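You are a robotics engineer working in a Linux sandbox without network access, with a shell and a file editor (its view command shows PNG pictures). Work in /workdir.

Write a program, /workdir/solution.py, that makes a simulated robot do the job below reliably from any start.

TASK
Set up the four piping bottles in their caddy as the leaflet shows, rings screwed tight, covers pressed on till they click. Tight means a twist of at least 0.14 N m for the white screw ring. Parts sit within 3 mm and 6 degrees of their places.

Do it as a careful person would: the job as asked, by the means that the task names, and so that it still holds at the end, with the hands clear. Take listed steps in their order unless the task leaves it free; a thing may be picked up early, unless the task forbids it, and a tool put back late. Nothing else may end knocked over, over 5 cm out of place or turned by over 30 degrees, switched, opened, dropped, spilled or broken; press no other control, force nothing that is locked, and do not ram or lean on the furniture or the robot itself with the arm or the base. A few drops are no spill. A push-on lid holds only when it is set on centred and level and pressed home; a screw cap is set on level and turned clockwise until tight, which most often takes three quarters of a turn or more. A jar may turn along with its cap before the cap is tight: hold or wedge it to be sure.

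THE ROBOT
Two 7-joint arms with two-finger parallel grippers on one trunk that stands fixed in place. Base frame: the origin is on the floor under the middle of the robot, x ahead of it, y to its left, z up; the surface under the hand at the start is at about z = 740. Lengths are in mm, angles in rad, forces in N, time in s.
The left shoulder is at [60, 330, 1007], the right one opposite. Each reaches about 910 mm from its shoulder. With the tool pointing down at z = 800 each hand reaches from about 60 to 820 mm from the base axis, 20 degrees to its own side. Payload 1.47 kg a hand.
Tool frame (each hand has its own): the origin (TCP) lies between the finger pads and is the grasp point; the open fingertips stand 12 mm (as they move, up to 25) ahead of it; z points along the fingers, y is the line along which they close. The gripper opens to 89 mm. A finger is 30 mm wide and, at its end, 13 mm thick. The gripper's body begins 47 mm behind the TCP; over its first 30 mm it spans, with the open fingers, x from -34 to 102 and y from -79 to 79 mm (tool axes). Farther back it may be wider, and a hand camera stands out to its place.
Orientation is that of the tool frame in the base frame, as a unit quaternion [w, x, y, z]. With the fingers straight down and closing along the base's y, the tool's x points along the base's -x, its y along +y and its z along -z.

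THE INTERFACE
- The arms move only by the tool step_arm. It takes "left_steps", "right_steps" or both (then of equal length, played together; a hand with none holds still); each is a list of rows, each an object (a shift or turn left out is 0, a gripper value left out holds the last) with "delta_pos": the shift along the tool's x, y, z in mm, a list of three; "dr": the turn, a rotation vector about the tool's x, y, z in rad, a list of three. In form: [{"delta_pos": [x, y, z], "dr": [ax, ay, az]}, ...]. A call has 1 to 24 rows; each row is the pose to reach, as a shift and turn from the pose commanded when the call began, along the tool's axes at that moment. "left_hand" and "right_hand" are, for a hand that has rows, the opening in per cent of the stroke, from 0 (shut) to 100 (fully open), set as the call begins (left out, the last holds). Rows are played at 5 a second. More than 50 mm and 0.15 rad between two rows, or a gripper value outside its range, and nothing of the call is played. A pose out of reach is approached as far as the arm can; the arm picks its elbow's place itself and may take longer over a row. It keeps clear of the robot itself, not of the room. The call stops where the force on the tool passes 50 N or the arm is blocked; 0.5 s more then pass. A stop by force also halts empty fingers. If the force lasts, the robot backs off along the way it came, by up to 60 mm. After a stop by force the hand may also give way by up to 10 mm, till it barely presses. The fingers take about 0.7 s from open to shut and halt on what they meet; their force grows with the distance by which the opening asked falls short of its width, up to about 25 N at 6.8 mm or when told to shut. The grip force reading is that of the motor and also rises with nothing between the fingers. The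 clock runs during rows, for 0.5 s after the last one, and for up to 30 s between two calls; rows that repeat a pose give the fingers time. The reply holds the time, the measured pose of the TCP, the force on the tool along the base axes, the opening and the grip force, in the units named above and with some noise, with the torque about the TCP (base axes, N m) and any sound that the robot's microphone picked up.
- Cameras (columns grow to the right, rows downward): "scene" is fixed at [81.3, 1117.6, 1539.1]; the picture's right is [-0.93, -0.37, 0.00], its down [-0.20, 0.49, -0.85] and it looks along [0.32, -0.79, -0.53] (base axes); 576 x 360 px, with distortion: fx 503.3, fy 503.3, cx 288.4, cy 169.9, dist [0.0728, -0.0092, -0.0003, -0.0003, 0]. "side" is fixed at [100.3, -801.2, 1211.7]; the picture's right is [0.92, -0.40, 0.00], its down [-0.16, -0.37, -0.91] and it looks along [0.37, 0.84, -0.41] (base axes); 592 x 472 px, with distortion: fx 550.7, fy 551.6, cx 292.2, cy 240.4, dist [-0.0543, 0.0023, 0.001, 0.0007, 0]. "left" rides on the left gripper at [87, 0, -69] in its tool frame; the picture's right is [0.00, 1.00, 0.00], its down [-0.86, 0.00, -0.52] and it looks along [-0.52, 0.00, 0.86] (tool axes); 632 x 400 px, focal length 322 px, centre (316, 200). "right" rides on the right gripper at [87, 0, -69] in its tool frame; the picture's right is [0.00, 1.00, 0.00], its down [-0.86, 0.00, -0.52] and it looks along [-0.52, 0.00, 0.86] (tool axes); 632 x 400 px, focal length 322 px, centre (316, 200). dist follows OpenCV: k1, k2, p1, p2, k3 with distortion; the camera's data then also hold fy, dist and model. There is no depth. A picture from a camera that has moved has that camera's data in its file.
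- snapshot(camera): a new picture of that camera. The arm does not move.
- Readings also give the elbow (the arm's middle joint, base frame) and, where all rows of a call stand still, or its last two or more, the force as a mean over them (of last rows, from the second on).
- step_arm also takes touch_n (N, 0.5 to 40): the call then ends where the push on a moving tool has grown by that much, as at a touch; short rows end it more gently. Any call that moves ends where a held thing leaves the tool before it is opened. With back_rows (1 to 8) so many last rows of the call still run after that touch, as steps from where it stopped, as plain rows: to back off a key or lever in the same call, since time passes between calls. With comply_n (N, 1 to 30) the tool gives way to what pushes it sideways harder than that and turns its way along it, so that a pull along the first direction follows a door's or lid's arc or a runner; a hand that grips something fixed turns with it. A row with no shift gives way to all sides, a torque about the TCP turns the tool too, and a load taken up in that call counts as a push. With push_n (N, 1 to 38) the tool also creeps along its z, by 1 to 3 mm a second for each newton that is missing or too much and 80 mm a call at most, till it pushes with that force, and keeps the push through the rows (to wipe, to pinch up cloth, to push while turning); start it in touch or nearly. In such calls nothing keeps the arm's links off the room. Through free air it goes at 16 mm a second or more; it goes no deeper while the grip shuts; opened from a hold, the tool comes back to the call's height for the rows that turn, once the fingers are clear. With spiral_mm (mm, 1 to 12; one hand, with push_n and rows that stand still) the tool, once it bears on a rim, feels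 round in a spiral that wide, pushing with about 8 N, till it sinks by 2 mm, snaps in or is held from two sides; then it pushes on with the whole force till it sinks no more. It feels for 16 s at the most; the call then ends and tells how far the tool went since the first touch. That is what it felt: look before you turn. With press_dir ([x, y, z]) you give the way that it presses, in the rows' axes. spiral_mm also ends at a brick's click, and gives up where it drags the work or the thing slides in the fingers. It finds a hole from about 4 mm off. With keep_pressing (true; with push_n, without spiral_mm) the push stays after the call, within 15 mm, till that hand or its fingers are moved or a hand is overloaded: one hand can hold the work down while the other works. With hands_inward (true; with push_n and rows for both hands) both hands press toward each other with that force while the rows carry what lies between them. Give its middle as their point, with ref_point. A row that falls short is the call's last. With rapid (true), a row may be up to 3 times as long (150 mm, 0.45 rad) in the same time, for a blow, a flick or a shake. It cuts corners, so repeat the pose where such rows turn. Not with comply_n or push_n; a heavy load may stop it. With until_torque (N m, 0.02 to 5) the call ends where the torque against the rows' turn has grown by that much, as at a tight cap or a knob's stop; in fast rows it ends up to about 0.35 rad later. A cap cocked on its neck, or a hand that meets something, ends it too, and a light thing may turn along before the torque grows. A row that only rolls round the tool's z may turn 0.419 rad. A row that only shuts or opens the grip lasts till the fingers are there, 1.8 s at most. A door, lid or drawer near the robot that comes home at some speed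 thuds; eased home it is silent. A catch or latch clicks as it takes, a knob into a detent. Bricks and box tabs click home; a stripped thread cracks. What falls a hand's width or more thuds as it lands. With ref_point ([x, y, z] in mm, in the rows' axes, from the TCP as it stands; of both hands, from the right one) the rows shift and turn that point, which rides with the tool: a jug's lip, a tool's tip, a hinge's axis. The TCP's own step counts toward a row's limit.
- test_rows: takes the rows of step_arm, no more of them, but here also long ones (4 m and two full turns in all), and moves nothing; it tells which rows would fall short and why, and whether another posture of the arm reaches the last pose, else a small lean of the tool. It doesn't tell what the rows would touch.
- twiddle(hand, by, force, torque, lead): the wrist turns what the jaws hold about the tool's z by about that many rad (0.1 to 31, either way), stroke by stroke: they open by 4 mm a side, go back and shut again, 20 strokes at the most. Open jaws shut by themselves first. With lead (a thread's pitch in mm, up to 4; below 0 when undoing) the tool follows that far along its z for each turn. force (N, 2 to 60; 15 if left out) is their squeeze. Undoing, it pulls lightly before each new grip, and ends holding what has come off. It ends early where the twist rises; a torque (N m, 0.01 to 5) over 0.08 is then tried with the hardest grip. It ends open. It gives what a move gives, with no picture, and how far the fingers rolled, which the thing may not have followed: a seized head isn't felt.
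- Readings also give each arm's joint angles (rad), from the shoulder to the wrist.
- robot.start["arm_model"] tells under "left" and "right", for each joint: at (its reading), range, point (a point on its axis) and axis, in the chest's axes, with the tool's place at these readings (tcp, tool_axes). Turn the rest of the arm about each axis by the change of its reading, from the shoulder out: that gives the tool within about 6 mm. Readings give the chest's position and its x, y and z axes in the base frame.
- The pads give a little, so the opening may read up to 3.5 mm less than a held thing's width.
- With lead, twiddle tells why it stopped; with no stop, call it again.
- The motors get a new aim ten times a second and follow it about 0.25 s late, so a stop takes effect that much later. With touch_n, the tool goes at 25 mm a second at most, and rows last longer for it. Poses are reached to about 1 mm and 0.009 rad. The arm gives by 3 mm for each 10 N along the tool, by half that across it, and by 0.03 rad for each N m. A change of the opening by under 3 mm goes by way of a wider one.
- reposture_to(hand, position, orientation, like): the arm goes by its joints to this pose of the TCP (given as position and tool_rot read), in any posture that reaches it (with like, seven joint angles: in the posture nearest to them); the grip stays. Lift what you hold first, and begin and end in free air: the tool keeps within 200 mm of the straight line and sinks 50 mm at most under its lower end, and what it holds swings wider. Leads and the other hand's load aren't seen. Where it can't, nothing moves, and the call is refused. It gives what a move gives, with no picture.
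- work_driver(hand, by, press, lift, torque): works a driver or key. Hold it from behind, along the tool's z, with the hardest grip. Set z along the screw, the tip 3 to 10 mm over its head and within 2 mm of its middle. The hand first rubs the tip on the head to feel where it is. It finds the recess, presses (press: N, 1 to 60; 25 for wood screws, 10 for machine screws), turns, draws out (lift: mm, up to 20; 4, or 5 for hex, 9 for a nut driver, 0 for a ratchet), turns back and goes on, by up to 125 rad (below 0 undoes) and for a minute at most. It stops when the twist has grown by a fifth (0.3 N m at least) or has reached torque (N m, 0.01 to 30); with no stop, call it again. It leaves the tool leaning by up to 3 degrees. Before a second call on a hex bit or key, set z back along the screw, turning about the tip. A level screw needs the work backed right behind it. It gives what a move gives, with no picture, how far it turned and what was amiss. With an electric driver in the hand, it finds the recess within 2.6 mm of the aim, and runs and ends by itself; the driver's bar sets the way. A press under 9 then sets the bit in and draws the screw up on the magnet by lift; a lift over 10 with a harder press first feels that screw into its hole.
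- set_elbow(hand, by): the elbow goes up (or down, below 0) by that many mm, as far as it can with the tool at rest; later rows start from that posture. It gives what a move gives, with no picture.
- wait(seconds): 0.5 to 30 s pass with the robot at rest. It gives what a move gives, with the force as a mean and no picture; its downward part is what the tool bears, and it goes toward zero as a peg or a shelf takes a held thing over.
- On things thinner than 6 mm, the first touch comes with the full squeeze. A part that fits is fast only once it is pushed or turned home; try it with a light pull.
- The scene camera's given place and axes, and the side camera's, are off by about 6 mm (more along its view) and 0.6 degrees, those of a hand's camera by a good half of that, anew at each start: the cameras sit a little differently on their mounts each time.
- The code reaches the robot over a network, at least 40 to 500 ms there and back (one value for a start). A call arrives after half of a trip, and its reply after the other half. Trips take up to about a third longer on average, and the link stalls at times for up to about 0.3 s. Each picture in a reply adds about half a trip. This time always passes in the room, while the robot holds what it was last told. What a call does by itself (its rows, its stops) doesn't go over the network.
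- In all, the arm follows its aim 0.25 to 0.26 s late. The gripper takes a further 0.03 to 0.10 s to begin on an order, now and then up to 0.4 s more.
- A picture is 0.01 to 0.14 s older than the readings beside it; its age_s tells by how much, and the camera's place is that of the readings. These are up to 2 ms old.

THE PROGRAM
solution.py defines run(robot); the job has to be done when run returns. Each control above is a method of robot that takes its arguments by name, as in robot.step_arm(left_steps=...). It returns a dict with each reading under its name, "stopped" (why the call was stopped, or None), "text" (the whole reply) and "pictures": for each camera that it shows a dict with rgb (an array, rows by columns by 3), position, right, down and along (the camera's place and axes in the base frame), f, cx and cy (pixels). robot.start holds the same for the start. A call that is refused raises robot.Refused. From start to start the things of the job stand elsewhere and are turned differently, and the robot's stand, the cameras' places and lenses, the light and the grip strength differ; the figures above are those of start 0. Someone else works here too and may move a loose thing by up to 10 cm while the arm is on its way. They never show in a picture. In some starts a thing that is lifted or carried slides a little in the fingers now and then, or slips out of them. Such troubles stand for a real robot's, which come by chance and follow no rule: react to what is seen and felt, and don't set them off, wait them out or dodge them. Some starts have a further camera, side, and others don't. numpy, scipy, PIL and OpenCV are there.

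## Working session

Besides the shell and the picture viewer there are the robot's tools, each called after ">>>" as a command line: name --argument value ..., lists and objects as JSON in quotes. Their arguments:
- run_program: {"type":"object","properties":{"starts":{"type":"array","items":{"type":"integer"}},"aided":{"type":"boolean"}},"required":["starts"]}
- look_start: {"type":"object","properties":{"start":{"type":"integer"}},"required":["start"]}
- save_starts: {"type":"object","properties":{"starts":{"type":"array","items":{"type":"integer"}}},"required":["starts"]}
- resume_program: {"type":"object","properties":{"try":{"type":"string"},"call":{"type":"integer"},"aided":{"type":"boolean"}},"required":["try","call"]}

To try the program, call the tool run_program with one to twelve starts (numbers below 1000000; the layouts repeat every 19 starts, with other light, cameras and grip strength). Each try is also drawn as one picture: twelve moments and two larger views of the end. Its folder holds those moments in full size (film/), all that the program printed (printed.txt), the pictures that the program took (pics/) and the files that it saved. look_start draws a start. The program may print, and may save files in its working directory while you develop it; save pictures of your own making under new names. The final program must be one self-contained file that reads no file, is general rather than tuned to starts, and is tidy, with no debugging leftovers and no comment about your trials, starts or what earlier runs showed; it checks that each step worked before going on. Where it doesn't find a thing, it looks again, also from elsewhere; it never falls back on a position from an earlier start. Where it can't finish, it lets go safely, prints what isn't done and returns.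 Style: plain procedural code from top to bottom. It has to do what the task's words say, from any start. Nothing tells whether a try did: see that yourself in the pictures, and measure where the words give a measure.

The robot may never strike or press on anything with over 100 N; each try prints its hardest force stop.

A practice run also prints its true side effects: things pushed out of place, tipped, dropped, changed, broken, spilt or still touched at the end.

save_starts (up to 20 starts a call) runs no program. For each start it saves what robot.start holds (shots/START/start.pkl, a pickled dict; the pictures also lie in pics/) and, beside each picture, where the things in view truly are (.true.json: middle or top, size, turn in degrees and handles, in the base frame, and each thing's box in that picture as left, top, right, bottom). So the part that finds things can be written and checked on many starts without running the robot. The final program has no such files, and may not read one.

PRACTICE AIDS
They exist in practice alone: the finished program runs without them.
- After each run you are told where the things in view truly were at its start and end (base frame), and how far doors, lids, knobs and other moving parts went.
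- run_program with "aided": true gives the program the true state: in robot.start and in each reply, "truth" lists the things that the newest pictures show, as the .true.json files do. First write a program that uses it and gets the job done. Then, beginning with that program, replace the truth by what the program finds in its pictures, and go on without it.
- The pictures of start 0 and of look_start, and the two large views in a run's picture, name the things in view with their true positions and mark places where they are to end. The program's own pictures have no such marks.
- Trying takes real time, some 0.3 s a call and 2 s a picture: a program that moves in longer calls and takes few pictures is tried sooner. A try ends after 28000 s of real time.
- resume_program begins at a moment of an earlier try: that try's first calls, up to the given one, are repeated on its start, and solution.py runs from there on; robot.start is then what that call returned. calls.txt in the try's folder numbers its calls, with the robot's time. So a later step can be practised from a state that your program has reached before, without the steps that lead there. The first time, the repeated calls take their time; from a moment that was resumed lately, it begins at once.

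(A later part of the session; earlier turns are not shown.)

>>> run_program --starts '[84,90,94,76,82,77,78,79,81,85]'

```text
start 84: the program crashed; ended at 1713 s after 651 calls; force stops 0; side effects: none; picture: runs/023_start84/film.png
truly, at the start (base frame, mm): bottle caddy middle [403.0, 18.0, 761.0], turned -90.0 degrees; toffee bottle middle [552.0, 264.0, 798.0], turned 104.0 degrees; steel star nozzle middle [490.0, -10.0, 756.0], turned -115.0 degrees; chocolate bottle middle [450.0, 260.0, 798.0], turned 179.0 degrees; steel star nozzle middle [382.0, -162.0, 748.0], turned 72.0 degrees; raspberry bottle middle [315.0, -122.0, 798.0], turned 161.0 degrees; steel star nozzle middle [599.0, 23.0, 756.0], turned -32.0 degrees; pistachio bottle middle [719.0, 184.0, 798.0], turned 58.0 degrees; steel star nozzle middle [600.0, -455.0, 748.0], turned 2.0 degrees; white screw ring middle [703.0, -395.0, 749.0], turned 146.0 degrees; orange tip cover middle [572.0, -27.0, 757.0], turned 46.0 degrees; white screw ring middle [558.0, -352.0, 753.0], turned -178.0 degrees; brown tip cover middle [539.0, -429.0, 757.0], turned -64.0 degrees; white screw ring middle [325.0, -371.0, 749.0], turned 29.0 degrees; pink tip cover middle [411.0, -279.0, 761.0], turned -122.0 degrees; white screw ring middle [502.0, -98.0, 749.0], turned -67.0 degrees
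truly, at the end (base frame, mm): bottle caddy middle [403.0, 18.0, 761.0], turned -90.0 degrees; toffee bottle middle [405.0, 131.0, 806.0], turned 0.0 degrees; steel star nozzle middle [405.0, 56.0, 870.0], turned 96.0 degrees; chocolate bottle middle [404.0, 55.0, 806.0], turned 180.0 degrees; steel star nozzle middle [404.0, -20.0, 870.0], turned -59.0 degrees; raspberry bottle middle [403.0, -20.0, 806.0], turned 179.0 degrees; steel star nozzle middle [405.0, 131.0, 870.0], turned -176.0 degrees; pistachio bottle middle [403.0, -96.0, 806.0], turned 90.0 degrees; steel star nozzle middle [468.0, -494.0, 757.0], turned 1.0 degrees; white screw ring middle [703.0, -395.0, 749.0], turned 146.0 degrees; orange tip cover middle [572.0, -27.0, 757.0], turned 46.0 degrees; white screw ring middle [562.0, -355.0, 753.0], turned -179.0 degrees; brown tip cover middle [506.0, -437.0, 752.0], turned -117.0 degrees; white screw ring middle [325.0, -371.0, 749.0], turned 29.0 degrees; pink tip cover middle [417.0, -278.0, 761.0], turned -124.0 degrees; white screw ring middle [502.0, -98.0, 749.0], turned -67.0 degrees
Traceback (most recent call last):
  File "solution.py", line 1696, in run
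    (_MAIN or _run)(robot)
    ~~~~~~~~~~~~~~~^^^^^^^
  File "solution.py", line 1629, in run
    do_job(robot)
    ~~~~~~^^^^^^^
  File "solution.py", line 1620, in do_job
    set_up(robot, kind, flavour)
    ~~~~~~^^^^^^^^^^^^^^^^^^^^^^
  File "solution.py", line 1504, in set_up
    mark(kind, flavour)
    ~~~~^^^^^^^^^^^^^^^
  File "solution.py", line 1675, in mark
    mark('end'); raise SystemError('watchdog')
                 ^^^^^^^^^^^^^^^^^^^^^^^^^^^^^
SystemError: watchdog

start 90: the program ran to its end; ended at 3443 s after 1537 calls; force stops 0; side effects: pp cover1 on the floor; picture: runs/023_start90/film.png
truly, at the start (base frame, mm): bottle caddy middle [271.0, 96.0, 761.0], turned -92.0 degrees; toffee bottle middle [547.0, 225.0, 798.0], turned 102.0 degrees; steel star nozzle middle [393.0, -41.0, 756.0], turned 176.0 degrees; chocolate bottle middle [423.0, 256.0, 798.0], turned 52.0 degrees; steel star nozzle middle [572.0, -324.0, 756.0], turned -103.0 degrees; raspberry bottle middle [346.0, 410.0, 798.0], turned -76.0 degrees; steel star nozzle middle [452.0, -364.0, 753.0], turned -11.0 degrees; pistachio bottle middle [558.0, 305.0, 798.0], turned -79.0 degrees; steel star nozzle middle [420.0, -316.0, 760.0], turned 169.0 degrees; white screw ring middle [342.0, -97.0, 749.0], turned 149.0 degrees; orange tip cover middle [240.0, -421.0, 757.0], turned -70.0 degrees; white screw ring middle [204.0, -228.0, 749.0], turned 122.0 degrees; brown tip cover middle [296.0, -444.0, 757.0], turned 48.0 degrees; white screw ring middle [464.0, 54.0, 749.0], turned 40.0 degrees; pink tip cover middle [492.0, -6.0, 757.0], turned -8.0 degrees; white screw ring middle [247.0, -143.0, 749.0], turned 96.0 degrees
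truly, at the end (base frame, mm): bottle caddy middle [271.0, 96.0, 761.0], turned -92.0 degrees; toffee bottle middle [276.0, 208.0, 806.0], turned -2.0 degrees; steel star nozzle middle [276.0, 208.0, 870.0], turned 125.0 degrees; chocolate bottle middle [272.0, 133.0, 806.0], turned 88.0 degrees; steel star nozzle middle [269.0, 59.0, 870.0], turned 76.0 degrees; raspberry bottle middle [269.0, 59.0, 806.0], turned -92.0 degrees; steel star nozzle middle [266.0, -17.0, 870.0], turned -26.0 degrees; pistachio bottle middle [267.0, -16.0, 806.0], turned -92.0 degrees; steel star nozzle middle [273.0, 133.0, 870.0], turned -134.0 degrees; white screw ring middle [272.0, 133.0, 849.0], turned 54.0 degrees; orange tip cover middle [276.0, 208.0, 875.0], turned -26.0 degrees; white screw ring middle [267.0, -16.0, 849.0], turned -34.0 degrees; brown tip cover middle [214.0, -275.0, 12.0], turned -13.0 degrees; white screw ring middle [276.0, 208.0, 849.0], turned 120.0 degrees; pink tip cover middle [269.0, 59.0, 875.0], turned 13.0 degrees; white screw ring middle [269.0, 59.0, 849.0], turned -82.0 degrees
Not in place or not fast: chocolate cover.

start 94: the program crashed; ended at 2047 s after 1127 calls; force stops 0; side effects: none; picture: runs/023_start94/film.png
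truly, at the start (base frame, mm): bottle caddy middle [272.0, 15.0, 761.0], turned 91.0 degrees; toffee bottle middle [392.0, 271.0, 798.0], turned -77.0 degrees; steel star nozzle middle [419.0, -12.0, 756.0], turned -5.0 degrees; chocolate bottle middle [503.0, 304.0, 798.0], turned -71.0 degrees; steel star nozzle middle [346.0, -212.0, 748.0], turned -177.0 degrees; raspberry bottle middle [434.0, 74.0, 798.0], turned -150.0 degrees; steel star nozzle middle [540.0, 125.0, 756.0], turned -112.0 degrees; pistachio bottle middle [304.0, 277.0, 798.0], turned -81.0 degrees; steel star nozzle middle [228.0, -381.0, 756.0], turned -9.0 degrees; white screw ring middle [591.0, -104.0, 749.0], turned -45.0 degrees; orange tip cover middle [596.0, -398.0, 757.0], turned -172.0 degrees; white screw ring middle [597.0, -267.0, 749.0], turned 174.0 degrees; brown tip cover middle [225.0, -185.0, 757.0], turned -90.0 degrees; white screw ring middle [253.0, -480.0, 749.0], turned 61.0 degrees; pink tip cover middle [533.0, -114.0, 757.0], turned 8.0 degrees; white screw ring middle [446.0, -115.0, 749.0], turned -152.0 degrees
truly, at the end (base frame, mm): bottle caddy middle [272.0, 15.0, 761.0], turned 91.0 degrees; toffee bottle middle [273.0, -97.0, 806.0], turned 1.0 degrees; steel star nozzle middle [270.0, 128.0, 870.0], turned 42.0 degrees; chocolate bottle middle [272.0, -23.0, 806.0], turned -89.0 degrees; steel star nozzle middle [272.0, -23.0, 870.0], turned -68.0 degrees; raspberry bottle middle [272.0, 52.0, 806.0], turned -89.0 degrees; steel star nozzle middle [481.0, -111.0, 748.0], turned 166.0 degrees; pistachio bottle middle [270.0, 128.0, 806.0], turned -89.0 degrees; steel star nozzle middle [271.0, 52.0, 870.0], turned 77.0 degrees; white screw ring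 middle [591.0, -104.0, 749.0], turned -45.0 degrees; orange tip cover middle [596.0, -398.0, 757.0], turned -172.0 degrees; white screw ring middle [597.0, -267.0, 749.0], turned 174.0 degrees; brown tip cover middle [225.0, -185.0, 757.0], turned -90.0 degrees; white screw ring middle [253.0, -480.0, 749.0], turned 61.0 degrees; pink tip cover middle [533.0, -114.0, 757.0], turned 8.0 degrees; white screw ring middle [446.0, -115.0, 749.0], turned -152.0 degrees
Traceback (most recent call last):
  File "solution.py", line 1696, in run
    (_MAIN or _run)(robot)
    ~~~~~~~~~~~~~~~^^^^^^^
  File "solution.py", line 1629, in run
    do_job(robot)
    ~~~~~~^^^^^^^
  File "solution.py", line 1620, in do_job
    set_up(robot, kind, flavour)
    ~~~~~~^^^^^^^^^^^^^^^^^^^^^^
  File "solution.py", line 1504, in set_up
    mark(kind, flavour)
    ~~~~^^^^^^^^^^^^^^^
  File "solution.py", line 1675, in mark
    mark('end'); raise SystemError('watchdog')
                 ^^^^^^^^^^^^^^^^^^^^^^^^^^^^^
SystemError: watchdog

start 76: the program crashed; ended at 1423 s after 615 calls; force stops 0; side effects: none; picture: runs/023_start76/film.png
truly, at the start (base frame, mm): bottle caddy middle [404.0, 111.0, 761.0], turned 89.0 degrees; toffee bottle middle [638.0, -55.0, 798.0], turned -138.0 degrees; steel star nozzle middle [665.0, -273.0, 748.0], turned -171.0 degrees; chocolate bottle middle [418.0, 433.0, 798.0], turned -113.0 degrees; steel star nozzle middle [438.0, -309.0, 760.0], turned 25.0 degrees; raspberry bottle middle [642.0, 140.0, 798.0], turned 156.0 degrees; steel star nozzle middle [325.0, -17.0, 756.0], turned 9.0 degrees; pistachio bottle middle [350.0, 327.0, 798.0], turned 94.0 degrees; steel star nozzle middle [567.0, 22.0, 756.0], turned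 61.0 degrees; white screw ring middle [362.0, -95.0, 749.0], turned 80.0 degrees; orange tip cover middle [439.0, -90.0, 757.0], turned -10.0 degrees; white screw ring middle [486.0, -18.0, 749.0], turned -172.0 degrees; brown tip cover middle [665.0, -188.0, 757.0], turned -26.0 degrees; white screw ring middle [447.0, -377.0, 749.0], turned -179.0 degrees; pink tip cover middle [592.0, -378.0, 757.0], turned -92.0 degrees; white screw ring middle [569.0, -77.0, 749.0], turned -115.0 degrees
truly, at the end (base frame, mm): bottle caddy middle [404.0, 111.0, 761.0], turned 89.0 degrees; toffee bottle middle [401.0, -1.0, 806.0], turned -91.0 degrees; steel star nozzle middle [665.0, -273.0, 748.0], turned -171.0 degrees; chocolate bottle middle [476.0, 401.0, 762.0], turned 61.0 degrees; steel star nozzle middle [438.0, -309.0, 760.0], turned 25.0 degrees; raspberry bottle middle [405.0, 148.0, 806.0], turned 179.0 degrees; steel star nozzle middle [325.0, -17.0, 756.0], turned 9.0 degrees; pistachio bottle middle [406.0, 223.0, 806.0], turned -91.0 degrees; steel star nozzle middle [567.0, 22.0, 756.0], turned 61.0 degrees; white screw ring middle [362.0, -95.0, 749.0], turned 80.0 degrees; orange tip cover middle [439.0, -90.0, 757.0], turned -10.0 degrees; white screw ring middle [486.0, -18.0, 749.0], turned -172.0 degrees; brown tip cover middle [665.0, -188.0, 757.0], turned -26.0 degrees; white screw ring middle [447.0, -377.0, 749.0], turned -179.0 degrees; pink tip cover middle [592.0, -378.0, 757.0], turned -92.0 degrees; white screw ring middle [569.0, -77.0, 749.0], turned -115.0 degrees
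Traceback (most recent call last):
  File "solution.py", line 1696, in run
    (_MAIN or _run)(robot)
    ~~~~~~~~~~~~~~~^^^^^^^
  File "solution.py", line 1629, in run
    do_job(robot)
    ~~~~~~^^^^^^^
  File "solution.py", line 1620, in do_job
    set_up(robot, kind, flavour)
    ~~~~~~^^^^^^^^^^^^^^^^^^^^^^
  File "solution.py", line 1504, in set_up
    mark(kind, flavour)
    ~~~~^^^^^^^^^^^^^^^
  File "solution.py", line 1675, in mark
    mark('end'); raise SystemError('watchdog')
                 ^^^^^^^^^^^^^^^^^^^^^^^^^^^^^
SystemError: watchdog

start 82: the program ran to its end; ended at 3640 s after 1619 calls; force stops 0; side effects: none; picture: runs/023_start82/film.png
truly, at the start (base frame, mm): bottle caddy middle [364.0, 64.0, 761.0], turned 121.0 degrees; toffee bottle middle [420.0, -141.0, 798.0], turned -133.0 degrees; steel star nozzle middle [619.0, -448.0, 756.0], turned -63.0 degrees; chocolate bottle middle [546.0, -4.0, 798.0], turned 59.0 degrees; steel star nozzle middle [371.0, -602.0, 753.0], turned 49.0 degrees; raspberry bottle middle [520.0, -176.0, 798.0], turned -40.0 degrees; steel star nozzle middle [565.0, -106.0, 756.0], turned -162.0 degrees; pistachio bottle middle [521.0, 145.0, 798.0], turned -111.0 degrees; steel star nozzle middle [425.0, -202.0, 756.0], turned 80.0 degrees; white screw ring middle [341.0, -409.0, 753.0], turned -105.0 degrees; orange tip cover middle [614.0, -321.0, 757.0], turned 18.0 degrees; white screw ring middle [262.0, -143.0, 749.0], turned -9.0 degrees; brown tip cover middle [622.0, -167.0, 757.0], turned 131.0 degrees; white screw ring middle [279.0, -334.0, 749.0], turned 56.0 degrees; pink tip cover middle [318.0, -507.0, 757.0], turned 37.0 degrees; white screw ring middle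 [298.0, -224.0, 749.0], turned 50.0 degrees
truly, at the end (base frame, mm): bottle caddy middle [364.0, 64.0, 761.0], turned 121.0 degrees; toffee bottle middle [423.0, -33.0, 806.0], turned -59.0 degrees; steel star nozzle middle [383.0, 33.0, 870.0], turned 16.0 degrees; chocolate bottle middle [383.0, 32.0, 806.0], turned 31.0 degrees; steel star nozzle middle [423.0, -33.0, 870.0], turned 50.0 degrees; raspberry bottle middle [345.0, 97.0, 806.0], turned 31.0 degrees; pistachio bottle middle [306.0, 161.0, 806.0], turned -59.0 degrees; steel star nozzle middle [344.0, 97.0, 870.0], turned 126.0 degrees; white screw ring middle [423.0, -33.0, 849.0], turned -172.0 degrees; orange tip cover middle [423.0, -33.0, 875.0], turned -103.0 degrees; white screw ring middle [306.0, 161.0, 849.0], turned 126.0 degrees; brown tip cover middle [383.0, 32.0, 875.0], turned 170.0 degrees; white screw ring middle [383.0, 32.0, 849.0], turned -147.0 degrees; pink tip cover middle [345.0, 97.0, 875.0], turned 136.0 degrees; white screw ring middle [345.0, 97.0, 849.0], turned -139.0 degrees; green tip cover middle [306.0, 161.0, 875.0], turned 138.0 degrees
All four bottles are set up.

start 77: the program crashed; ended at 1753 s after 1031 calls; force stops 0; side effects: none; picture: runs/023_start77/film.png
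truly, at the start (base frame, mm): bottle caddy middle [450.0, 140.0, 761.0], turned 73.0 degrees; toffee bottle middle [454.0, -133.0, 798.0], turned -175.0 degrees; steel star nozzle middle [593.0, -203.0, 756.0], turned 86.0 degrees; chocolate bottle middle [664.0, 91.0, 798.0], turned -163.0 degrees; steel star nozzle middle [589.0, -158.0, 756.0], turned 152.0 degrees; raspberry bottle middle [589.0, -1.0, 798.0], turned 16.0 degrees; steel star nozzle middle [488.0, -295.0, 752.0], turned -57.0 degrees; pistachio bottle middle [667.0, 229.0, 798.0], turned -64.0 degrees; steel star nozzle middle [422.0, -373.0, 760.0], turned -170.0 degrees; white screw ring middle [431.0, -53.0, 749.0], turned -2.0 degrees; orange tip cover middle [564.0, -68.0, 757.0], turned -153.0 degrees; white screw ring middle [748.0, -354.0, 749.0], turned 149.0 degrees; brown tip cover middle [623.0, -74.0, 757.0], turned 162.0 degrees; white screw ring middle [469.0, -492.0, 749.0], turned 141.0 degrees; pink tip cover middle [789.0, -416.0, 757.0], turned 98.0 degrees; white screw ring middle [375.0, -138.0, 749.0], turned -103.0 degrees
truly, at the end (base frame, mm): bottle caddy middle [450.0, 140.0, 761.0], turned 73.0 degrees; toffee bottle middle [418.0, 31.0, 806.0], turned -106.0 degrees; steel star nozzle middle [483.0, 248.0, 870.0], turned 25.0 degrees; chocolate bottle middle [439.0, 103.0, 806.0], turned -107.0 degrees; steel star nozzle middle [777.0, -82.0, 748.0], turned 65.0 degrees; raspberry bottle middle [461.0, 175.0, 806.0], turned 73.0 degrees; steel star nozzle middle [440.0, 103.0, 870.0], turned 108.0 degrees; pistachio bottle middle [483.0, 248.0, 806.0], turned -17.0 degrees; steel star nozzle middle [462.0, 176.0, 870.0], turned -121.0 degrees; white screw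 ring middle [431.0, -53.0, 749.0], turned -2.0 degrees; orange tip cover middle [564.0, -68.0, 757.0], turned -153.0 degrees; white screw ring middle [748.0, -354.0, 749.0], turned 149.0 degrees; brown tip cover middle [623.0, -74.0, 757.0], turned 162.0 degrees; white screw ring middle [469.0, -492.0, 749.0], turned 141.0 degrees; pink tip cover middle [789.0, -416.0, 757.0], turned 98.0 degrees; white screw ring middle [375.0, -138.0, 749.0], turned -103.0 degrees
Traceback (most recent call last):
  File "solution.py", line 1696, in run
    (_MAIN or _run)(robot)
    ~~~~~~~~~~~~~~~^^^^^^^
  File "solution.py", line 1629, in run
    do_job(robot)
    ~~~~~~^^^^^^^
  File "solution.py", line 1620, in do_job
    set_up(robot, kind, flavour)
    ~~~~~~^^^^^^^^^^^^^^^^^^^^^^
  File "solution.py", line 1504, in set_up
    mark(kind, flavour)
    ~~~~^^^^^^^^^^^^^^^
  File "solution.py", line 1675, in mark
    mark('end'); raise SystemError('watchdog')
                 ^^^^^^^^^^^^^^^^^^^^^^^^^^^^^
SystemError: watchdog

start 78: the program crashed; ended at 2473 s after 1079 calls; force stops 0; side effects: none; picture: runs/023_start78/film.png
truly, at the start (base frame, mm): bottle caddy middle [449.0, -35.0, 761.0], turned -87.0 degrees; toffee bottle middle [547.0, -105.0, 798.0], turned 131.0 degrees; steel star nozzle middle [530.0, -328.0, 760.0], turned -156.0 degrees; chocolate bottle middle [595.0, 136.0, 798.0], turned 115.0 degrees; steel star nozzle middle [363.0, -140.0, 756.0], turned 127.0 degrees; raspberry bottle middle [630.0, 10.0, 798.0], turned 95.0 degrees; steel star nozzle middle [690.0, -65.0, 756.0], turned -153.0 degrees; pistachio bottle middle [545.0, 63.0, 798.0], turned 3.0 degrees; steel star nozzle middle [512.0, -245.0, 760.0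], turned 121.0 degrees; white screw ring middle [441.0, -291.0, 753.0], turned -64.0 degrees; orange tip cover middle [632.0, -111.0, 757.0], turned -97.0 degrees; white screw ring middle [738.0, -400.0, 749.0], turned -125.0 degrees; brown tip cover middle [633.0, -60.0, 757.0], turned 97.0 degrees; white screw ring middle [521.0, -491.0, 749.0], turned -101.0 degrees; pink tip cover middle [667.0, -186.0, 757.0], turned 77.0 degrees; white screw ring middle [496.0, -403.0, 753.0], turned -94.0 degrees
truly, at the end (base frame, mm): bottle caddy middle [449.0, -35.0, 761.0], turned -87.0 degrees; toffee bottle middle [443.0, 78.0, 806.0], turned -177.0 degrees; steel star nozzle middle [451.0, -73.0, 870.0], turned -124.0 degrees; chocolate bottle middle [448.0, 1.0, 806.0], turned -177.0 degrees; steel star nozzle middle [447.0, 1.0, 870.0], turned 161.0 degrees; raspberry bottle middle [451.0, -73.0, 806.0], turned -177.0 degrees; steel star nozzle middle [443.0, 78.0, 870.0], turned -150.0 degrees; pistachio bottle middle [456.0, -148.0, 806.0], turned 3.0 degrees; steel star nozzle middle [215.0, -25.0, 54.0], turned -163.0 degrees; white screw ring middle [441.0, -291.0, 753.0], turned -64.0 degrees; orange tip cover middle [632.0, -111.0, 757.0], turned -97.0 degrees; white screw ring middle [738.0, -400.0, 749.0], turned -125.0 degrees; brown tip cover middle [633.0, -60.0, 757.0], turned 97.0 degrees; white screw ring middle [521.0, -491.0, 749.0], turned -101.0 degrees; pink tip cover middle [667.0, -186.0, 757.0], turned 77.0 degrees; white screw ring middle [496.0, -403.0, 753.0], turned -94.0 degrees
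Traceback (most recent call last):
  File "solution.py", line 1696, in run
    (_MAIN or _run)(robot)
    ~~~~~~~~~~~~~~~^^^^^^^
  File "solution.py", line 1629, in run
    do_job(robot)
    ~~~~~~^^^^^^^
  File "solution.py", line 1620, in do_job
    set_up(robot, kind, flavour)
    ~~~~~~^^^^^^^^^^^^^^^^^^^^^^
  File "solution.py", line 1504, in set_up
    mark(kind, flavour)
    ~~~~^^^^^^^^^^^^^^^
  File "solution.py", line 1675, in mark
    mark('end'); raise SystemError('watchdog')
                 ^^^^^^^^^^^^^^^^^^^^^^^^^^^^^
SystemError: watchdog

start 79: the program ran to its end; ended at 2676 s after 985 calls; force stops 0; side effects: none; picture: runs/023_start79/film.png
truly, at the start (base frame, mm): bottle caddy middle [530.0, 92.0, 761.0], turned -1.0 degrees; toffee bottle middle [652.0, -167.0, 798.0], turned -110.0 degrees; steel star nozzle middle [442.0, -339.0, 760.0], turned -19.0 degrees; chocolate bottle middle [708.0, 246.0, 798.0], turned 174.0 degrees; steel star nozzle middle [376.0, -98.0, 756.0], turned 71.0 degrees; raspberry bottle middle [417.0, 181.0, 798.0], turned -171.0 degrees; steel star nozzle middle [511.0, 17.0, 756.0], turned -86.0 degrees; pistachio bottle middle [546.0, 317.0, 798.0], turned -113.0 degrees; steel star nozzle middle [487.0, -472.0, 748.0], turned -128.0 degrees; white screw ring middle [468.0, -44.0, 749.0], turned -58.0 degrees; orange tip cover middle [370.0, -258.0, 757.0], turned 47.0 degrees; white screw ring middle [630.0, -302.0, 753.0], turned 27.0 degrees; brown tip cover middle [627.0, -105.0, 757.0], turned 138.0 degrees; white screw ring middle [366.0, -337.0, 749.0], turned -34.0 degrees; pink tip cover middle [713.0, -129.0, 757.0], turned 147.0 degrees; white screw ring middle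 [495.0, -172.0, 749.0], turned 158.0 degrees
truly, at the end (base frame, mm): bottle caddy middle [530.0, 92.0, 761.0], turned -1.0 degrees; toffee bottle middle [418.0, 93.0, 806.0], turned -91.0 degrees; steel star nozzle middle [569.0, 92.0, 870.0], turned -11.0 degrees; chocolate bottle middle [492.0, 93.0, 806.0], turned -91.0 degrees; steel star nozzle middle [492.0, 93.0, 870.0], turned 97.0 degrees; raspberry bottle middle [568.0, 92.0, 806.0], turned -90.0 degrees; steel star nozzle middle [419.0, 94.0, 870.0], turned -135.0 degrees; pistachio bottle middle [643.0, 91.0, 806.0], turned 1.0 degrees; steel star nozzle middle [643.0, 92.0, 870.0], turned -30.0 degrees; white screw ring middle [492.0, 93.0, 849.0], turned -29.0 degrees; orange tip cover middle [418.0, 93.0, 875.0], turned 135.0 degrees; white screw ring middle [568.0, 92.0, 849.0], turned -44.0 degrees; brown tip cover middle [492.0, 93.0, 875.0], turned 154.0 degrees; white screw ring middle [643.0, 91.0, 849.0], turned 15.0 degrees; pink tip cover middle [568.0, 92.0, 875.0], turned -48.0 degrees; white screw ring middle [418.0, 93.0, 849.0], turned -48.0 degrees
All four bottles are set up.

start 81: the program ran to its end; ended at 2686 s after 1095 calls; force stops 0; side effects: pp ring1 on the floor; picture: runs/023_start81/film.png
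truly, at the start (base frame, mm): bottle caddy middle [428.0, -59.0, 761.0], turned -86.0 degrees; toffee bottle middle [546.0, -110.0, 798.0], turned 38.0 degrees; steel star nozzle middle [627.0, -387.0, 760.0], turned -144.0 degrees; chocolate bottle middle [707.0, 50.0, 798.0], turned 143.0 degrees; steel star nozzle middle [623.0, -94.0, 756.0], turned -6.0 degrees; raspberry bottle middle [596.0, 49.0, 798.0], turned 96.0 degrees; steel star nozzle middle [707.0, -142.0, 756.0], turned -150.0 degrees; pistachio bottle middle [537.0, 169.0, 798.0], turned 42.0 degrees; steel star nozzle middle [551.0, -214.0, 756.0], turned -28.0 degrees; white screw ring middle [504.0, -408.0, 753.0], turned -43.0 degrees; orange tip cover middle [354.0, -296.0, 757.0], turned -79.0 degrees; white screw ring middle [353.0, -367.0, 749.0], turned 0.0 degrees; brown tip cover middle [699.0, -347.0, 757.0], turned -174.0 degrees; white screw ring middle [626.0, -437.0, 753.0], turned 8.0 degrees; pink tip cover middle [450.0, -304.0, 761.0], turned 14.0 degrees; white screw ring middle [452.0, -528.0, 749.0], turned -41.0 degrees
truly, at the end (base frame, mm): bottle caddy middle [428.0, -59.0, 761.0], turned -86.0 degrees; toffee bottle middle [420.0, 53.0, 806.0], turned 94.0 degrees; steel star nozzle middle [436.0, -172.0, 870.0], turned -48.0 degrees; chocolate bottle middle [425.0, -22.0, 806.0], turned -85.0 degrees; steel star nozzle middle [419.0, 53.0, 870.0], turned -37.0 degrees; raspberry bottle middle [430.0, -96.0, 806.0], turned -175.0 degrees; steel star nozzle middle [425.0, -21.0, 870.0], turned -72.0 degrees; pistachio bottle middle [436.0, -172.0, 806.0], turned 94.0 degrees; steel star nozzle middle [430.0, -96.0, 870.0], turned 35.0 degrees; white screw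 ring middle [420.0, 53.0, 849.0], turned 147.0 degrees; orange tip cover middle [353.0, -296.0, 757.0], turned -77.0 degrees; white screw ring middle [420.0, -318.0, 17.0], turned 152.0 degrees; brown tip cover middle [699.0, -347.0, 757.0], turned -174.0 degrees; white screw ring middle [425.0, -22.0, 849.0], turned 155.0 degrees; pink tip cover middle [450.0, -304.0, 761.0], turned 14.0 degrees; white screw ring middle [430.0, -96.0, 849.0], turned 164.0 degrees
Not in place or not fast: pistachio ring, toffee cover, chocolate cover, raspberry cover, pistachio cover.

start 85: the program crashed; ended at 1208 s after 580 calls; force stops 0; side effects: none; picture: runs/023_start85/film.png
truly, at the start (base frame, mm): bottle caddy middle [386.0, 22.0, 761.0], turned -99.0 degrees; toffee bottle middle [377.0, 227.0, 798.0], turned 135.0 degrees; steel star nozzle middle [513.0, -135.0, 756.0], turned -25.0 degrees; chocolate bottle middle [521.0, 182.0, 798.0], turned 120.0 degrees; steel star nozzle middle [564.0, -152.0, 756.0], turned -125.0 degrees; raspberry bottle middle [565.0, 289.0, 798.0], turned 177.0 degrees; steel star nozzle middle [669.0, -308.0, 756.0], turned 25.0 degrees; pistachio bottle middle [526.0, 20.0, 798.0], turned 48.0 degrees; steel star nozzle middle [535.0, 93.0, 756.0], turned -68.0 degrees; white screw ring middle [700.0, -410.0, 749.0], turned -26.0 degrees; orange tip cover middle [589.0, 7.0, 757.0], turned 117.0 degrees; white screw ring middle [643.0, -198.0, 749.0], turned -24.0 degrees; brown tip cover middle [397.0, -324.0, 761.0], turned 78.0 degrees; white screw ring middle [337.0, -394.0, 749.0], turned -21.0 degrees; pink tip cover middle [328.0, -310.0, 757.0], turned -38.0 degrees; white screw ring middle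 [476.0, -359.0, 753.0], turned 9.0 degrees
truly, at the end (base frame, mm): bottle caddy middle [386.0, 22.0, 761.0], turned -99.0 degrees; toffee bottle middle [403.0, 134.0, 806.0], turned 171.0 degrees; steel star nozzle middle [513.0, -135.0, 756.0], turned -25.0 degrees; chocolate bottle middle [449.0, 274.0, 762.0], turned 133.0 degrees; steel star nozzle middle [564.0, -152.0, 756.0], turned -125.0 degrees; raspberry bottle middle [381.0, -15.0, 806.0], turned 81.0 degrees; steel star nozzle middle [669.0, -308.0, 756.0], turned 25.0 degrees; pistachio bottle middle [368.0, -90.0, 806.0], turned 82.0 degrees; steel star nozzle middle [535.0, 93.0, 756.0], turned -68.0 degrees; white screw ring middle [700.0, -410.0, 749.0], turned -26.0 degrees; orange tip cover middle [589.0, 7.0, 757.0], turned 117.0 degrees; white screw ring middle [643.0, -198.0, 749.0], turned -24.0 degrees; brown tip cover middle [397.0, -324.0, 761.0], turned 78.0 degrees; white screw ring middle [337.0, -394.0, 749.0], turned -21.0 degrees; pink tip cover middle [328.0, -310.0, 757.0], turned -38.0 degrees; white screw ring middle [476.0, -359.0, 753.0], turned 9.0 degrees
Traceback (most recent call last):
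  File "solution.py", line 1696, in run
    (_MAIN or _run)(robot)
    ~~~~~~~~~~~~~~~^^^^^^^
  File "solution.py", line 1629, in run
    do_job(robot)
    ~~~~~~^^^^^^^
  File "solution.py", line 1620, in do_job
    set_up(robot, kind, flavour)
    ~~~~~~^^^^^^^^^^^^^^^^^^^^^^
  File "solution.py", line 1504, in set_up
    mark(kind, flavour)
    ~~~~^^^^^^^^^^^^^^^
  File "solution.py", line 1675, in mark
    mark('end'); raise SystemError('watchdog')
                 ^^^^^^^^^^^^^^^^^^^^^^^^^^^^^
SystemError: watchdog
```

```bash
cd /workdir; ls; ls runs | tail -20; wc -l src/*.py; cat dev/lg.sh
```

```text
dev
pics
runs
shots
solution.py
src
src_bak_021
start0
020_start92
020_start93
020_start94
021_start82
021_start84
021_start86
021_start90
021_start94
022_start0
022_start94
023_start76
023_start77
023_start78
023_start79
023_start81
023_start82
023_start84
023_start85
023_start90
023_start94
  139 src/a_head.py
  282 src/b_models.py
  166 src/c_search.py
  212 src/d_motion.py
  214 src/e_finding.py
  205 src/f_planning.py
  362 src/g_handling.py
   56 src/h_run.py
 1636 total
#!/bin/bash
# lg.sh run from to : condensed log
awk -v a=${2:-0} -v b=${3:-99999} '{ if (match($0,/#[0-9]+/)) {n=substr($0,RSTART+1,RLENGTH-1)+0}; if (n>=a && n<=b) print }' runs/$1/log.txt | sed -E 's/^\[ *[0-9]+ /[/; s/([0-9]\.[0-9]{2})[0-9]+/\1/g; s/stopped in row [0-9]+ \((left|right) hand\): the force on the t[a-z]*/TOUCH/; s/ +/ /g; s/'"'"'//g' | cut -c1-${W:-170}
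```

```bash
cd /workdir; cat src/a_head.py src/d_motion.py
```

```text
"""Sets up four piping bottles in their caddy, in the leaflet's order.

The steps are: each bottle into the pocket of its colour, a nozzle on each
bottle, a ring screwed tight over each nozzle, the cover of the bottle's colour
pressed on till it snaps. Things are found by matching the edges of simple
solid models in the pictures of the two hand cameras.
Lengths are in mm, angles in rad, forces in N.
"""
import collections
import functools
import itertools

import cv2
import numpy as np
from scipy import ndimage, optimize, spatial
from scipy.spatial.transform import Rotation

UP = np.array([0.0, 0.0, 1.0])
FLAVOURS = ("toffee", "chocolate", "raspberry", "pistachio")
STEPS = ("bottle", "nozzle", "ring", "cover")

# A part's frame has its origin in the middle of its foot and z up its axis.
# wall: (height, half width, corner radius); bore: (height, radius);
# marks: sharp edges round the part, given like the wall's rows.
SHAPES = {
    "bottle": {
        "wall": [(0, 22, 5), (80, 22, 5), (88, 13.5, 6), (88.1, 12, 12), (105, 12, 12),
                 (105.1, 7.5, 7.5), (112, 7.3, 7.3), (114.4, 6, 6)],
        "bore": [(0, 0)],
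        "marks": [(0, 22, 5), (68, 22, 5), (80, 22, 5), (105.1, 7.5, 7.5), (114.4, 6, 6), (114.4, 4.5, 4.5)],
        "step": 3.0},
    "nozzle": {
        "wall": [(0, 11.2, 11.2), (1, 11.2, 11.2), (1.1, 9.5, 9.5), (11, 9.1, 9.1), (31.7, 4.5, 4.5)],
        "bore": [(0, 8.5), (6, 8.3), (6.1, 0)],
        "marks": [(1, 11.2, 11.2), (0, 8.5, 8.5), (1.1, 9.5, 9.5), (31.7, 3.0, 3.0)],
        "step": 2.0},
    "ring": {
        "wall": [(0, 16.9, 16.9), (16, 16.9, 16.9), (18.4, 16.2, 16.2)],
        "bore": [(0, 13.5), (14.5, 13.5), (14.6, 9.8), (18.4, 9.8)],
        "marks": [(0, 16.9, 16.9), (0, 13.5, 13.5), (18.4, 16.2, 16.2), (18.4, 9.8, 9.8)],
        "step": 3.0},
    "cover": {
        "wall": [(0, 12.5, 12.5), (4, 12.5, 12.5), (5, 12, 12), (30, 11.6, 11.6), (33.3, 9.5, 9.5)],
        "bore": [(0, 10), (6, 10), (6.1, 0)],
        "marks": [(0, 12.5, 12.5), (0, 10, 10), (33.3, 9.5, 9.5)],
        "step": 2.5},
}

# The caddy's frame has its origin in the middle of its foot, x along the row of pockets.
CADDY_SIZE = (304.0, 76.0, 42.0)
POCKET_X = (-112.8, -37.6, 37.6, 112.8)
POCKET_MOUTH = 50.8
POCKET_FLOOR = 8.0
STRIP_Y, STRIP_SIZE = -31.6, (56.0, 8.8)

# How a thing can rest: tilt of its axis, height of its middle, and the period and number of headings to try.
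STANCES = {
    "caddy": [(0, 21, np.pi, 90)],
    "bottle": [(0, 57.2, np.pi / 2, 9), (np.pi / 2, 22, 2 * np.pi, 48)],
    "nozzle": [(0, 15.9, 0, 1), (1.79, 7.8, 2 * np.pi, 24)],
    "ring": [(0, 9.2, 0, 1), (np.pi / 2, 16.9, np.pi, 12)],
    "cover": [(0, 16.7, 0, 1), (np.pi / 2, 12.1, np.pi, 12)],
}
# The score from which a find is taken for true.
SURE = {"bottle": 0.45, "cover": 0.5, "ring": 0.47, "nozzle": 0.4}
# How much the gleams on a nozzle count beside its edges.
GLEAM = 0.4
# Colours as log(red / green), log(blue / green) and log brightness, all against the table's.
TINTS = {
    "bottle": dict(zip(FLAVOURS, [(0.45, -0.51, -0.47), (0.17, -0.06, -0.98), (0.61, 0.23, -0.26), (-0.11, -0.49, -0.27)])),
    "cover": dict(zip(FLAVOURS, [(0.53, -0.88, -0.46), (0.34, -0.28, -0.87), (0.44, 0.19, -0.01), (-0.47, -0.61, -0.52)])),
    "caddy": dict(zip(FLAVOURS, [(0.33, -0.5, 0.11), (0.24, -0.15, -0.19), (0.25, 0.13, 0.35), (-0.37, -0.47, 0.0)])),
    "nozzle": {None: (0.02, -0.02, -0.25)},
    "ring": {None: (0.01, -0.02, 0.13)},
}
CELL, BORDER = 2.0, 82
WORKSPACE = (120, 920, -720, 600)

# A hand's pose is (x, y, z, yaw, lean); the lean is about the line along which the fingers close.
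SIDE = {"left": 1, "right": -1}
SHOULDER = {"left": np.array([60.0, 330.0, 1007.0]), "right": np.array([60.0, -330.0, 1007.0])}
# The arm's links, each as its length along the joint before it and its offset across, and the joints' useful ranges.
UPPER_ARM, FOREARM, WRIST = (293.0, 52.5), (342.5, -77.5), (247.0, -76.0)
JOINT_LIMITS = (-2.7, -1.85, -2.7, 0.8, -2.9, -1.4, -2.92), (2.7, 1.85, 2.7, 3.08, 2.9, 2.9, 2.92)
CAMERA = np.array([87.0, 0.0, -69.0])
FULL_GAP = 88.9
CRUISE = 245.0
PAD = 15.0
DRAG = 55.0
LEAN_RANGE = (-0.6, 1.17)

# For each kind: its width between the fingers, the height on it of the pads' middle, the height of its
# foot over the bottle's when it is put on, how far above its seat it can first touch anything, and the
# tilt from which it rights itself on the table.
WIDTH = {"bottle": 44.0, "nozzle": 19.5, "ring": 33.5, "cover": 24.0}
GRIP_HEIGHT = {"bottle": 69.0, "nozzle": 15.0, "ring": 14.0, "cover": 21.0}
SEAT = {"nozzle": 106.0, "ring": 101.0, "cover": 110.0}
ENTRY = {"bottle": 34.0, "nozzle": 8.5, "ring": 37.0, "cover": 28.0}
RIGHTING = {"bottle": 0.03, "nozzle": 0.42, "ring": 0.3, "cover": 0.1}
TIGHT_RING_SEAT = 92.0
RING_TORQUE, RING_PITCH = 0.2, 2.0

world = {"table": 740.0, "caddy": None, "pockets": {}, "stacks": {flavour: [] for flavour in FLAVOURS},
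         "things": [], "clutter": np.zeros((0, 3)), "ground": None, "mount": {}, "grey": {},
         "reading": None, "snaps": 0}


# ---------------------------------------------------------------- geometry

def turn(vector):
    return Rotation.from_rotvec(vector).as_matrix()


def unit(v):
    return v / (np.linalg.norm(v, axis=-1, keepdims=True) + 1e-12)


def wrap(angle, period=2 * np.pi):
    return (angle + period / 2) % period - period / 2


def heading(thing):
    return np.arctan2(thing["R"][1, 0], thing["R"][0, 0])


def height(kind):
    return CADDY_SIZE[2] if kind == "caddy" else SHAPES[kind]["wall"][-1][0]


def is_lying(thing):
    return abs(thing["R"][2, 2]) < 0.7


def point_of(thing, local):
    return thing["p"] + np.asarray(local, float) @ thing["R"].T


def middle(thing):
    return point_of(thing, UP * height(thing["kind"]) / 2)


# ---------------------------------------------------------------- moving

def tool_axes(pose):
    return turn(UP * pose[3]) @ turn([0, pose[4], 0]) @ np.diag([-1.0, 1.0, -1.0])


def raised(pose, by):
    return pose + np.array([0, 0, by, 0, 0])


def at_height(pose, z):
    return raised(pose, z - pose[2])


def bearing(hand, pose):
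    """The direction from the shoulder to the back of the hand."""
    return np.arctan2(*(pose[:3] - WRIST[0] * tool_axes(pose)[:, 2] - SHOULDER[hand])[1::-1])


def posture(hand, pose):
    """The joint angles, elbow and wrist for a pose, with the whole arm in one plane with the tool's axis."""
    axes, mirror = tool_axes(pose), np.array([-SIDE[hand], 1])
    way = pose[:3] - WRIST[0] * axes[:, 2] - SHOULDER[hand]
    outward = unit(way - axes[:, 2] * (way @ axes[:, 2]))
    way, normal = way + WRIST[1] * outward, np.cross(outward, axes[:, 2])
    upper, fore = complex(*UPPER_ARM), complex(*FOREARM)
    bend = np.arccos(np.clip((way @ way - abs(upper) ** 2 - abs(fore) ** 2) / (2 * abs(upper * fore)), -1, 1))
    bend += np.angle(upper / fore)
    along = turn(-normal * np.angle(upper + fore * np.exp(1j * bend))) @ unit(way)
    frame = np.column_stack([np.cross(normal, along), normal, along])
    first = np.arctan2(*along[1::-1])
    first -= np.pi * round((first - np.arctan2(-normal[0], normal[1])) / np.pi)
    rest = turn(-UP * first) @ frame
    last = (frame @ turn([0, bend, 0])).T @ axes
    joints = np.array([first, np.arctan2(rest[0, 2], rest[2, 2]), np.arctan2(*rest[1, :2]), bend,
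                       0, np.arctan2(last[0, 2], last[2, 2]), np.arctan2(*-last[1, :2])]) * np.resize(mirror, 7)
    return joints, SHOULDER[hand] + frame[:, [2, 0]] @ UPPER_ARM, SHOULDER[hand] + way


def tcp_at(hand, joints):
    angles = joints * np.resize([-SIDE[hand], 1], 7)
    place, frame = SHOULDER[hand], np.eye(3)
    for order, turns, link in (("ZYZ", angles[:3], UPPER_ARM), ("Y", angles[3], FOREARM), ("ZY", angles[4:6], WRIST)):
        frame = frame @ Rotation.from_euler(order, turns).as_matrix()
        place = place + frame[:, [2, 0]] @ link
    return place


def in_reach(hand, pose):
    """Whether the pose suits the arm, with some way left to its limits, the table and both arms' pedestals."""
    joints, elbow, wrist = posture(hand, pose)
    spots = np.array([pose[:3], pose[:3] - WRIST[0] * tool_axes(pose)[:, 2]])
    own, other = (np.linalg.norm((spots - SHOULDER[name])[:, :2], axis=1).min() for name in (hand, other_hand(hand)))
    return (np.all((joints > JOINT_LIMITS[0]) & (joints < JOINT_LIMITS[1])) and own > 165 and other > 230
            and wrist[2] > world["table"] + 110 and elbow[2] > world["table"] + 220)


def nearest_hand(point):
    return min(SIDE, key=lambda hand: np.linalg.norm(point - SHOULDER[hand]))


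def other_hand(hand):
    return "left" if hand == "right" else "right"


def reading(hand, name):
    return world["reading"][f"{hand}_{name}"]


def measured(hand):
    """The hand's pose as last read, and its axes."""
    axes = Rotation.from_quat(np.roll(reading(hand, "tool_rot"), -1)).as_matrix()
    yaw, lean = np.arctan2(-axes[0, 1], axes[1, 1]), np.arctan2(axes[2, 0], -axes[2, 2])
    return np.array([*reading(hand, "position"), yaw, lean]), axes


def step(robot, hand, rows, gap=None, **options):
    """Plays rows with one hand; returns why the call was stopped, or None."""
    if gap is not None:
        options[hand + "_hand"] = float(np.clip(100 * gap / FULL_GAP, 0, 100))
    world["reading"] = robot.step_arm(**{hand + "_steps": rows}, **options)
    world["snaps"] += "snap" in world["reading"]["text"]
    return world["reading"]["stopped"]


def move(robot, hand, goal, gap=None, stride=40.0, **options):
    """Moves straight to a pose; returns why it stopped, or None."""
    for _ in range(8):
        start, axes = measured(hand)
        way = goal - start
        way[3] = wrap(way[3])
        count = int(max(np.linalg.norm(way[:3]) / stride, np.abs(way[3:]).sum() / 0.13)) + 1
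        rows = [{"delta_pos": (share * way[:3] @ axes).tolist(),
                 "dr": Rotation.from_matrix(axes.T @ tool_axes(start + share * way)).as_rotvec().tolist()}
                for share in np.arange(1, min(count, 22) + 1) / count]
        stopped = step(robot, hand, rows + rows[-1:], gap, **options)
        if stopped or count <= 22 or "out of reach" in world["reading"]["text"]:
            break
    return stopped


def settle(robot, hand, goal):
    """Corrects the hand's place until it reads as asked."""
    for _ in range(6):
        error = goal[:3] - measured(hand)[0][:3]
        if np.hypot(*error[:2]) < 0.6 and abs(error[2]) < 1.2:
            return
        move(robot, hand, goal - np.append(0.2 * error, [0, 0]))


def set_gap(robot, hand, gap):
    """Opens or shuts the fingers with the hand at rest; returns the opening reached."""
    step(robot, hand, [{"delta_pos": [0, 0, 0]}] * 5, gap)
    return reading(hand, "finger_gap")


def is_at(hand, pose):
    return np.linalg.norm((measured(hand)[0] - pose)[:3]) < 10


def halfway(hand, start, goal):
    """The pose midway between two others, on the way round the shoulder."""
    ways = [complex(*(pose[:3] - SHOULDER[hand])[:2]) for pose in (start, goal)]
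    way = np.abs(ways).mean() * np.exp(1j * np.angle(ways).mean())
    turns = [SIDE[hand] * (pose[3] - bearing(hand, pose)) % (2 * np.pi) for pose in (start, goal)]
    return np.array([*SHOULDER[hand][:2] + (way.real, way.imag), max(start[2], goal[2]),
                     np.angle(way) + SIDE[hand] * np.mean(turns), (start[4] + goal[4]) / 2])


def swing(robot, hand, goal, splits=3):
    """Goes by the joints to a pose in its planned posture, in legs if the hand would sag; tells whether it got there."""
    start, joints = measured(hand)[0], posture(hand, goal)[0]
    sag = min(start[2], goal[2]) - tcp_at(hand, (joints + reading(hand, "joint angles")) / 2)[2]
    if sag < 12 or not splits:
        try:
            quaternion = np.roll(Rotation.from_matrix(tool_axes(goal)).as_quat(), 1)
            world["reading"] = robot.reposture_to(hand=hand, position=goal[:3].tolist(),
                                                  orientation=quaternion.tolist(), like=joints.tolist())
            log('swing', hand, goal * [1, 1, 1, 57.3, 57.3], 'off', measured(hand)[0][:3] - goal[:3], np.array(reading(hand, "joint angles")) - joints, world["reading"]["stopped"]) if not is_at(hand, goal) or np.abs(np.array(reading(hand, "joint angles")) - joints).max() > 0.3 else 0
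            return is_at(hand, goal)
        except robot.Refused:
            log('refused', splits, hand, goal * [1, 1, 1, 57.3, 57.3], 'from', start * [1, 1, 1, 57.3, 57.3], _tb.format_exc()[-260:].strip().split("Refused")[-1])
            if not splits:
                return False
    return swing(robot, hand, halfway(hand, start, goal), splits - 1) and swing(robot, hand, goal, splits - 1)


def cross(robot, hand, goal, gap=None):
    """Goes up clear of the things on the table and across to a pose; tells whether it got there."""
    start, safe = measured(hand)[0], min(goal[2], world["table"] + CRUISE - 25)
    if start[2] < safe - 10:
        move(robot, hand, at_height(start, safe))
    if gap is not None and abs(gap - reading(hand, "finger_gap")) > 2:
        set_gap(robot, hand, gap)
    return swing(robot, hand, goal)


def park_pose(hand):
    return np.array([280.0, 500.0 * SIDE[hand], world["table"] + 340, 1.2 * SIDE[hand], 0.0])


def park(robot, hand):
    return is_at(hand, park_pose(hand)) or cross(robot, hand, park_pose(hand))


def travel(robot, hand, goal, gap=None):
    """Goes to a pose with the other hand out of the way; tells whether it got there."""
    return park(robot, other_hand(hand)) and cross(robot, hand, goal, gap)


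def look(robot, hand):
    picture = robot.snapshot(camera=hand)["pictures"][hand]
    pose, axes = measured(hand)
    return make_view(picture, hand, pose[:3], axes, reading(hand, "finger_gap"))


def viewpoint(hand, point, turned, lean, z):
    """A pose at height z from which the camera sees a point clear of the fingers; None if out of reach."""
    point = np.array(point, float)
    for _ in range(8):
        pose = np.array([*point[:2], z, 0, lean])
        for _ in range(3):
            pose[3] = bearing(hand, pose) + SIDE[hand] * turned
            axes = tool_axes(pose)
            ray, camera = axes @ [-0.38, 0, 0.925], axes @ CAMERA
            pose[:3] = point + ray * (z + camera[2] - point[2]) / ray[2] - camera
        if in_reach(hand, pose):
            return pose
        point[:2] += 20 * unit(SHOULDER[hand][:2] + (350, 0) - point[:2])
    return None


def look_from(robot, hand, poses):
    """Takes a picture from each of the poses that isn't None."""
    views = []
    for pose in poses:
        if pose is not None and travel(robot, hand, pose, FULL_GAP):
            views.append(look(robot, hand))
    return views


def survey(robot, shift=0.0):
    """Pictures of the whole table from both hands; shift gives other viewpoints."""
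    views = []
    rows = [(270, 0.3), (420, 0.15), (560, 0.0), (700, -0.2)]
    for hand, columns in (("left", (430, 240, 50)), ("right", (-120, -330, -540))):
        stops = [(x, y + shift, lean) for k, y in enumerate(columns) for x, lean in rows[::(-1) ** k]]
        views += look_from(robot, hand, [viewpoint(hand, (x, y, world["table"]), 0.3, lean, world["table"] + CRUISE)
                                         for x, y, lean in stops])
    return views
```

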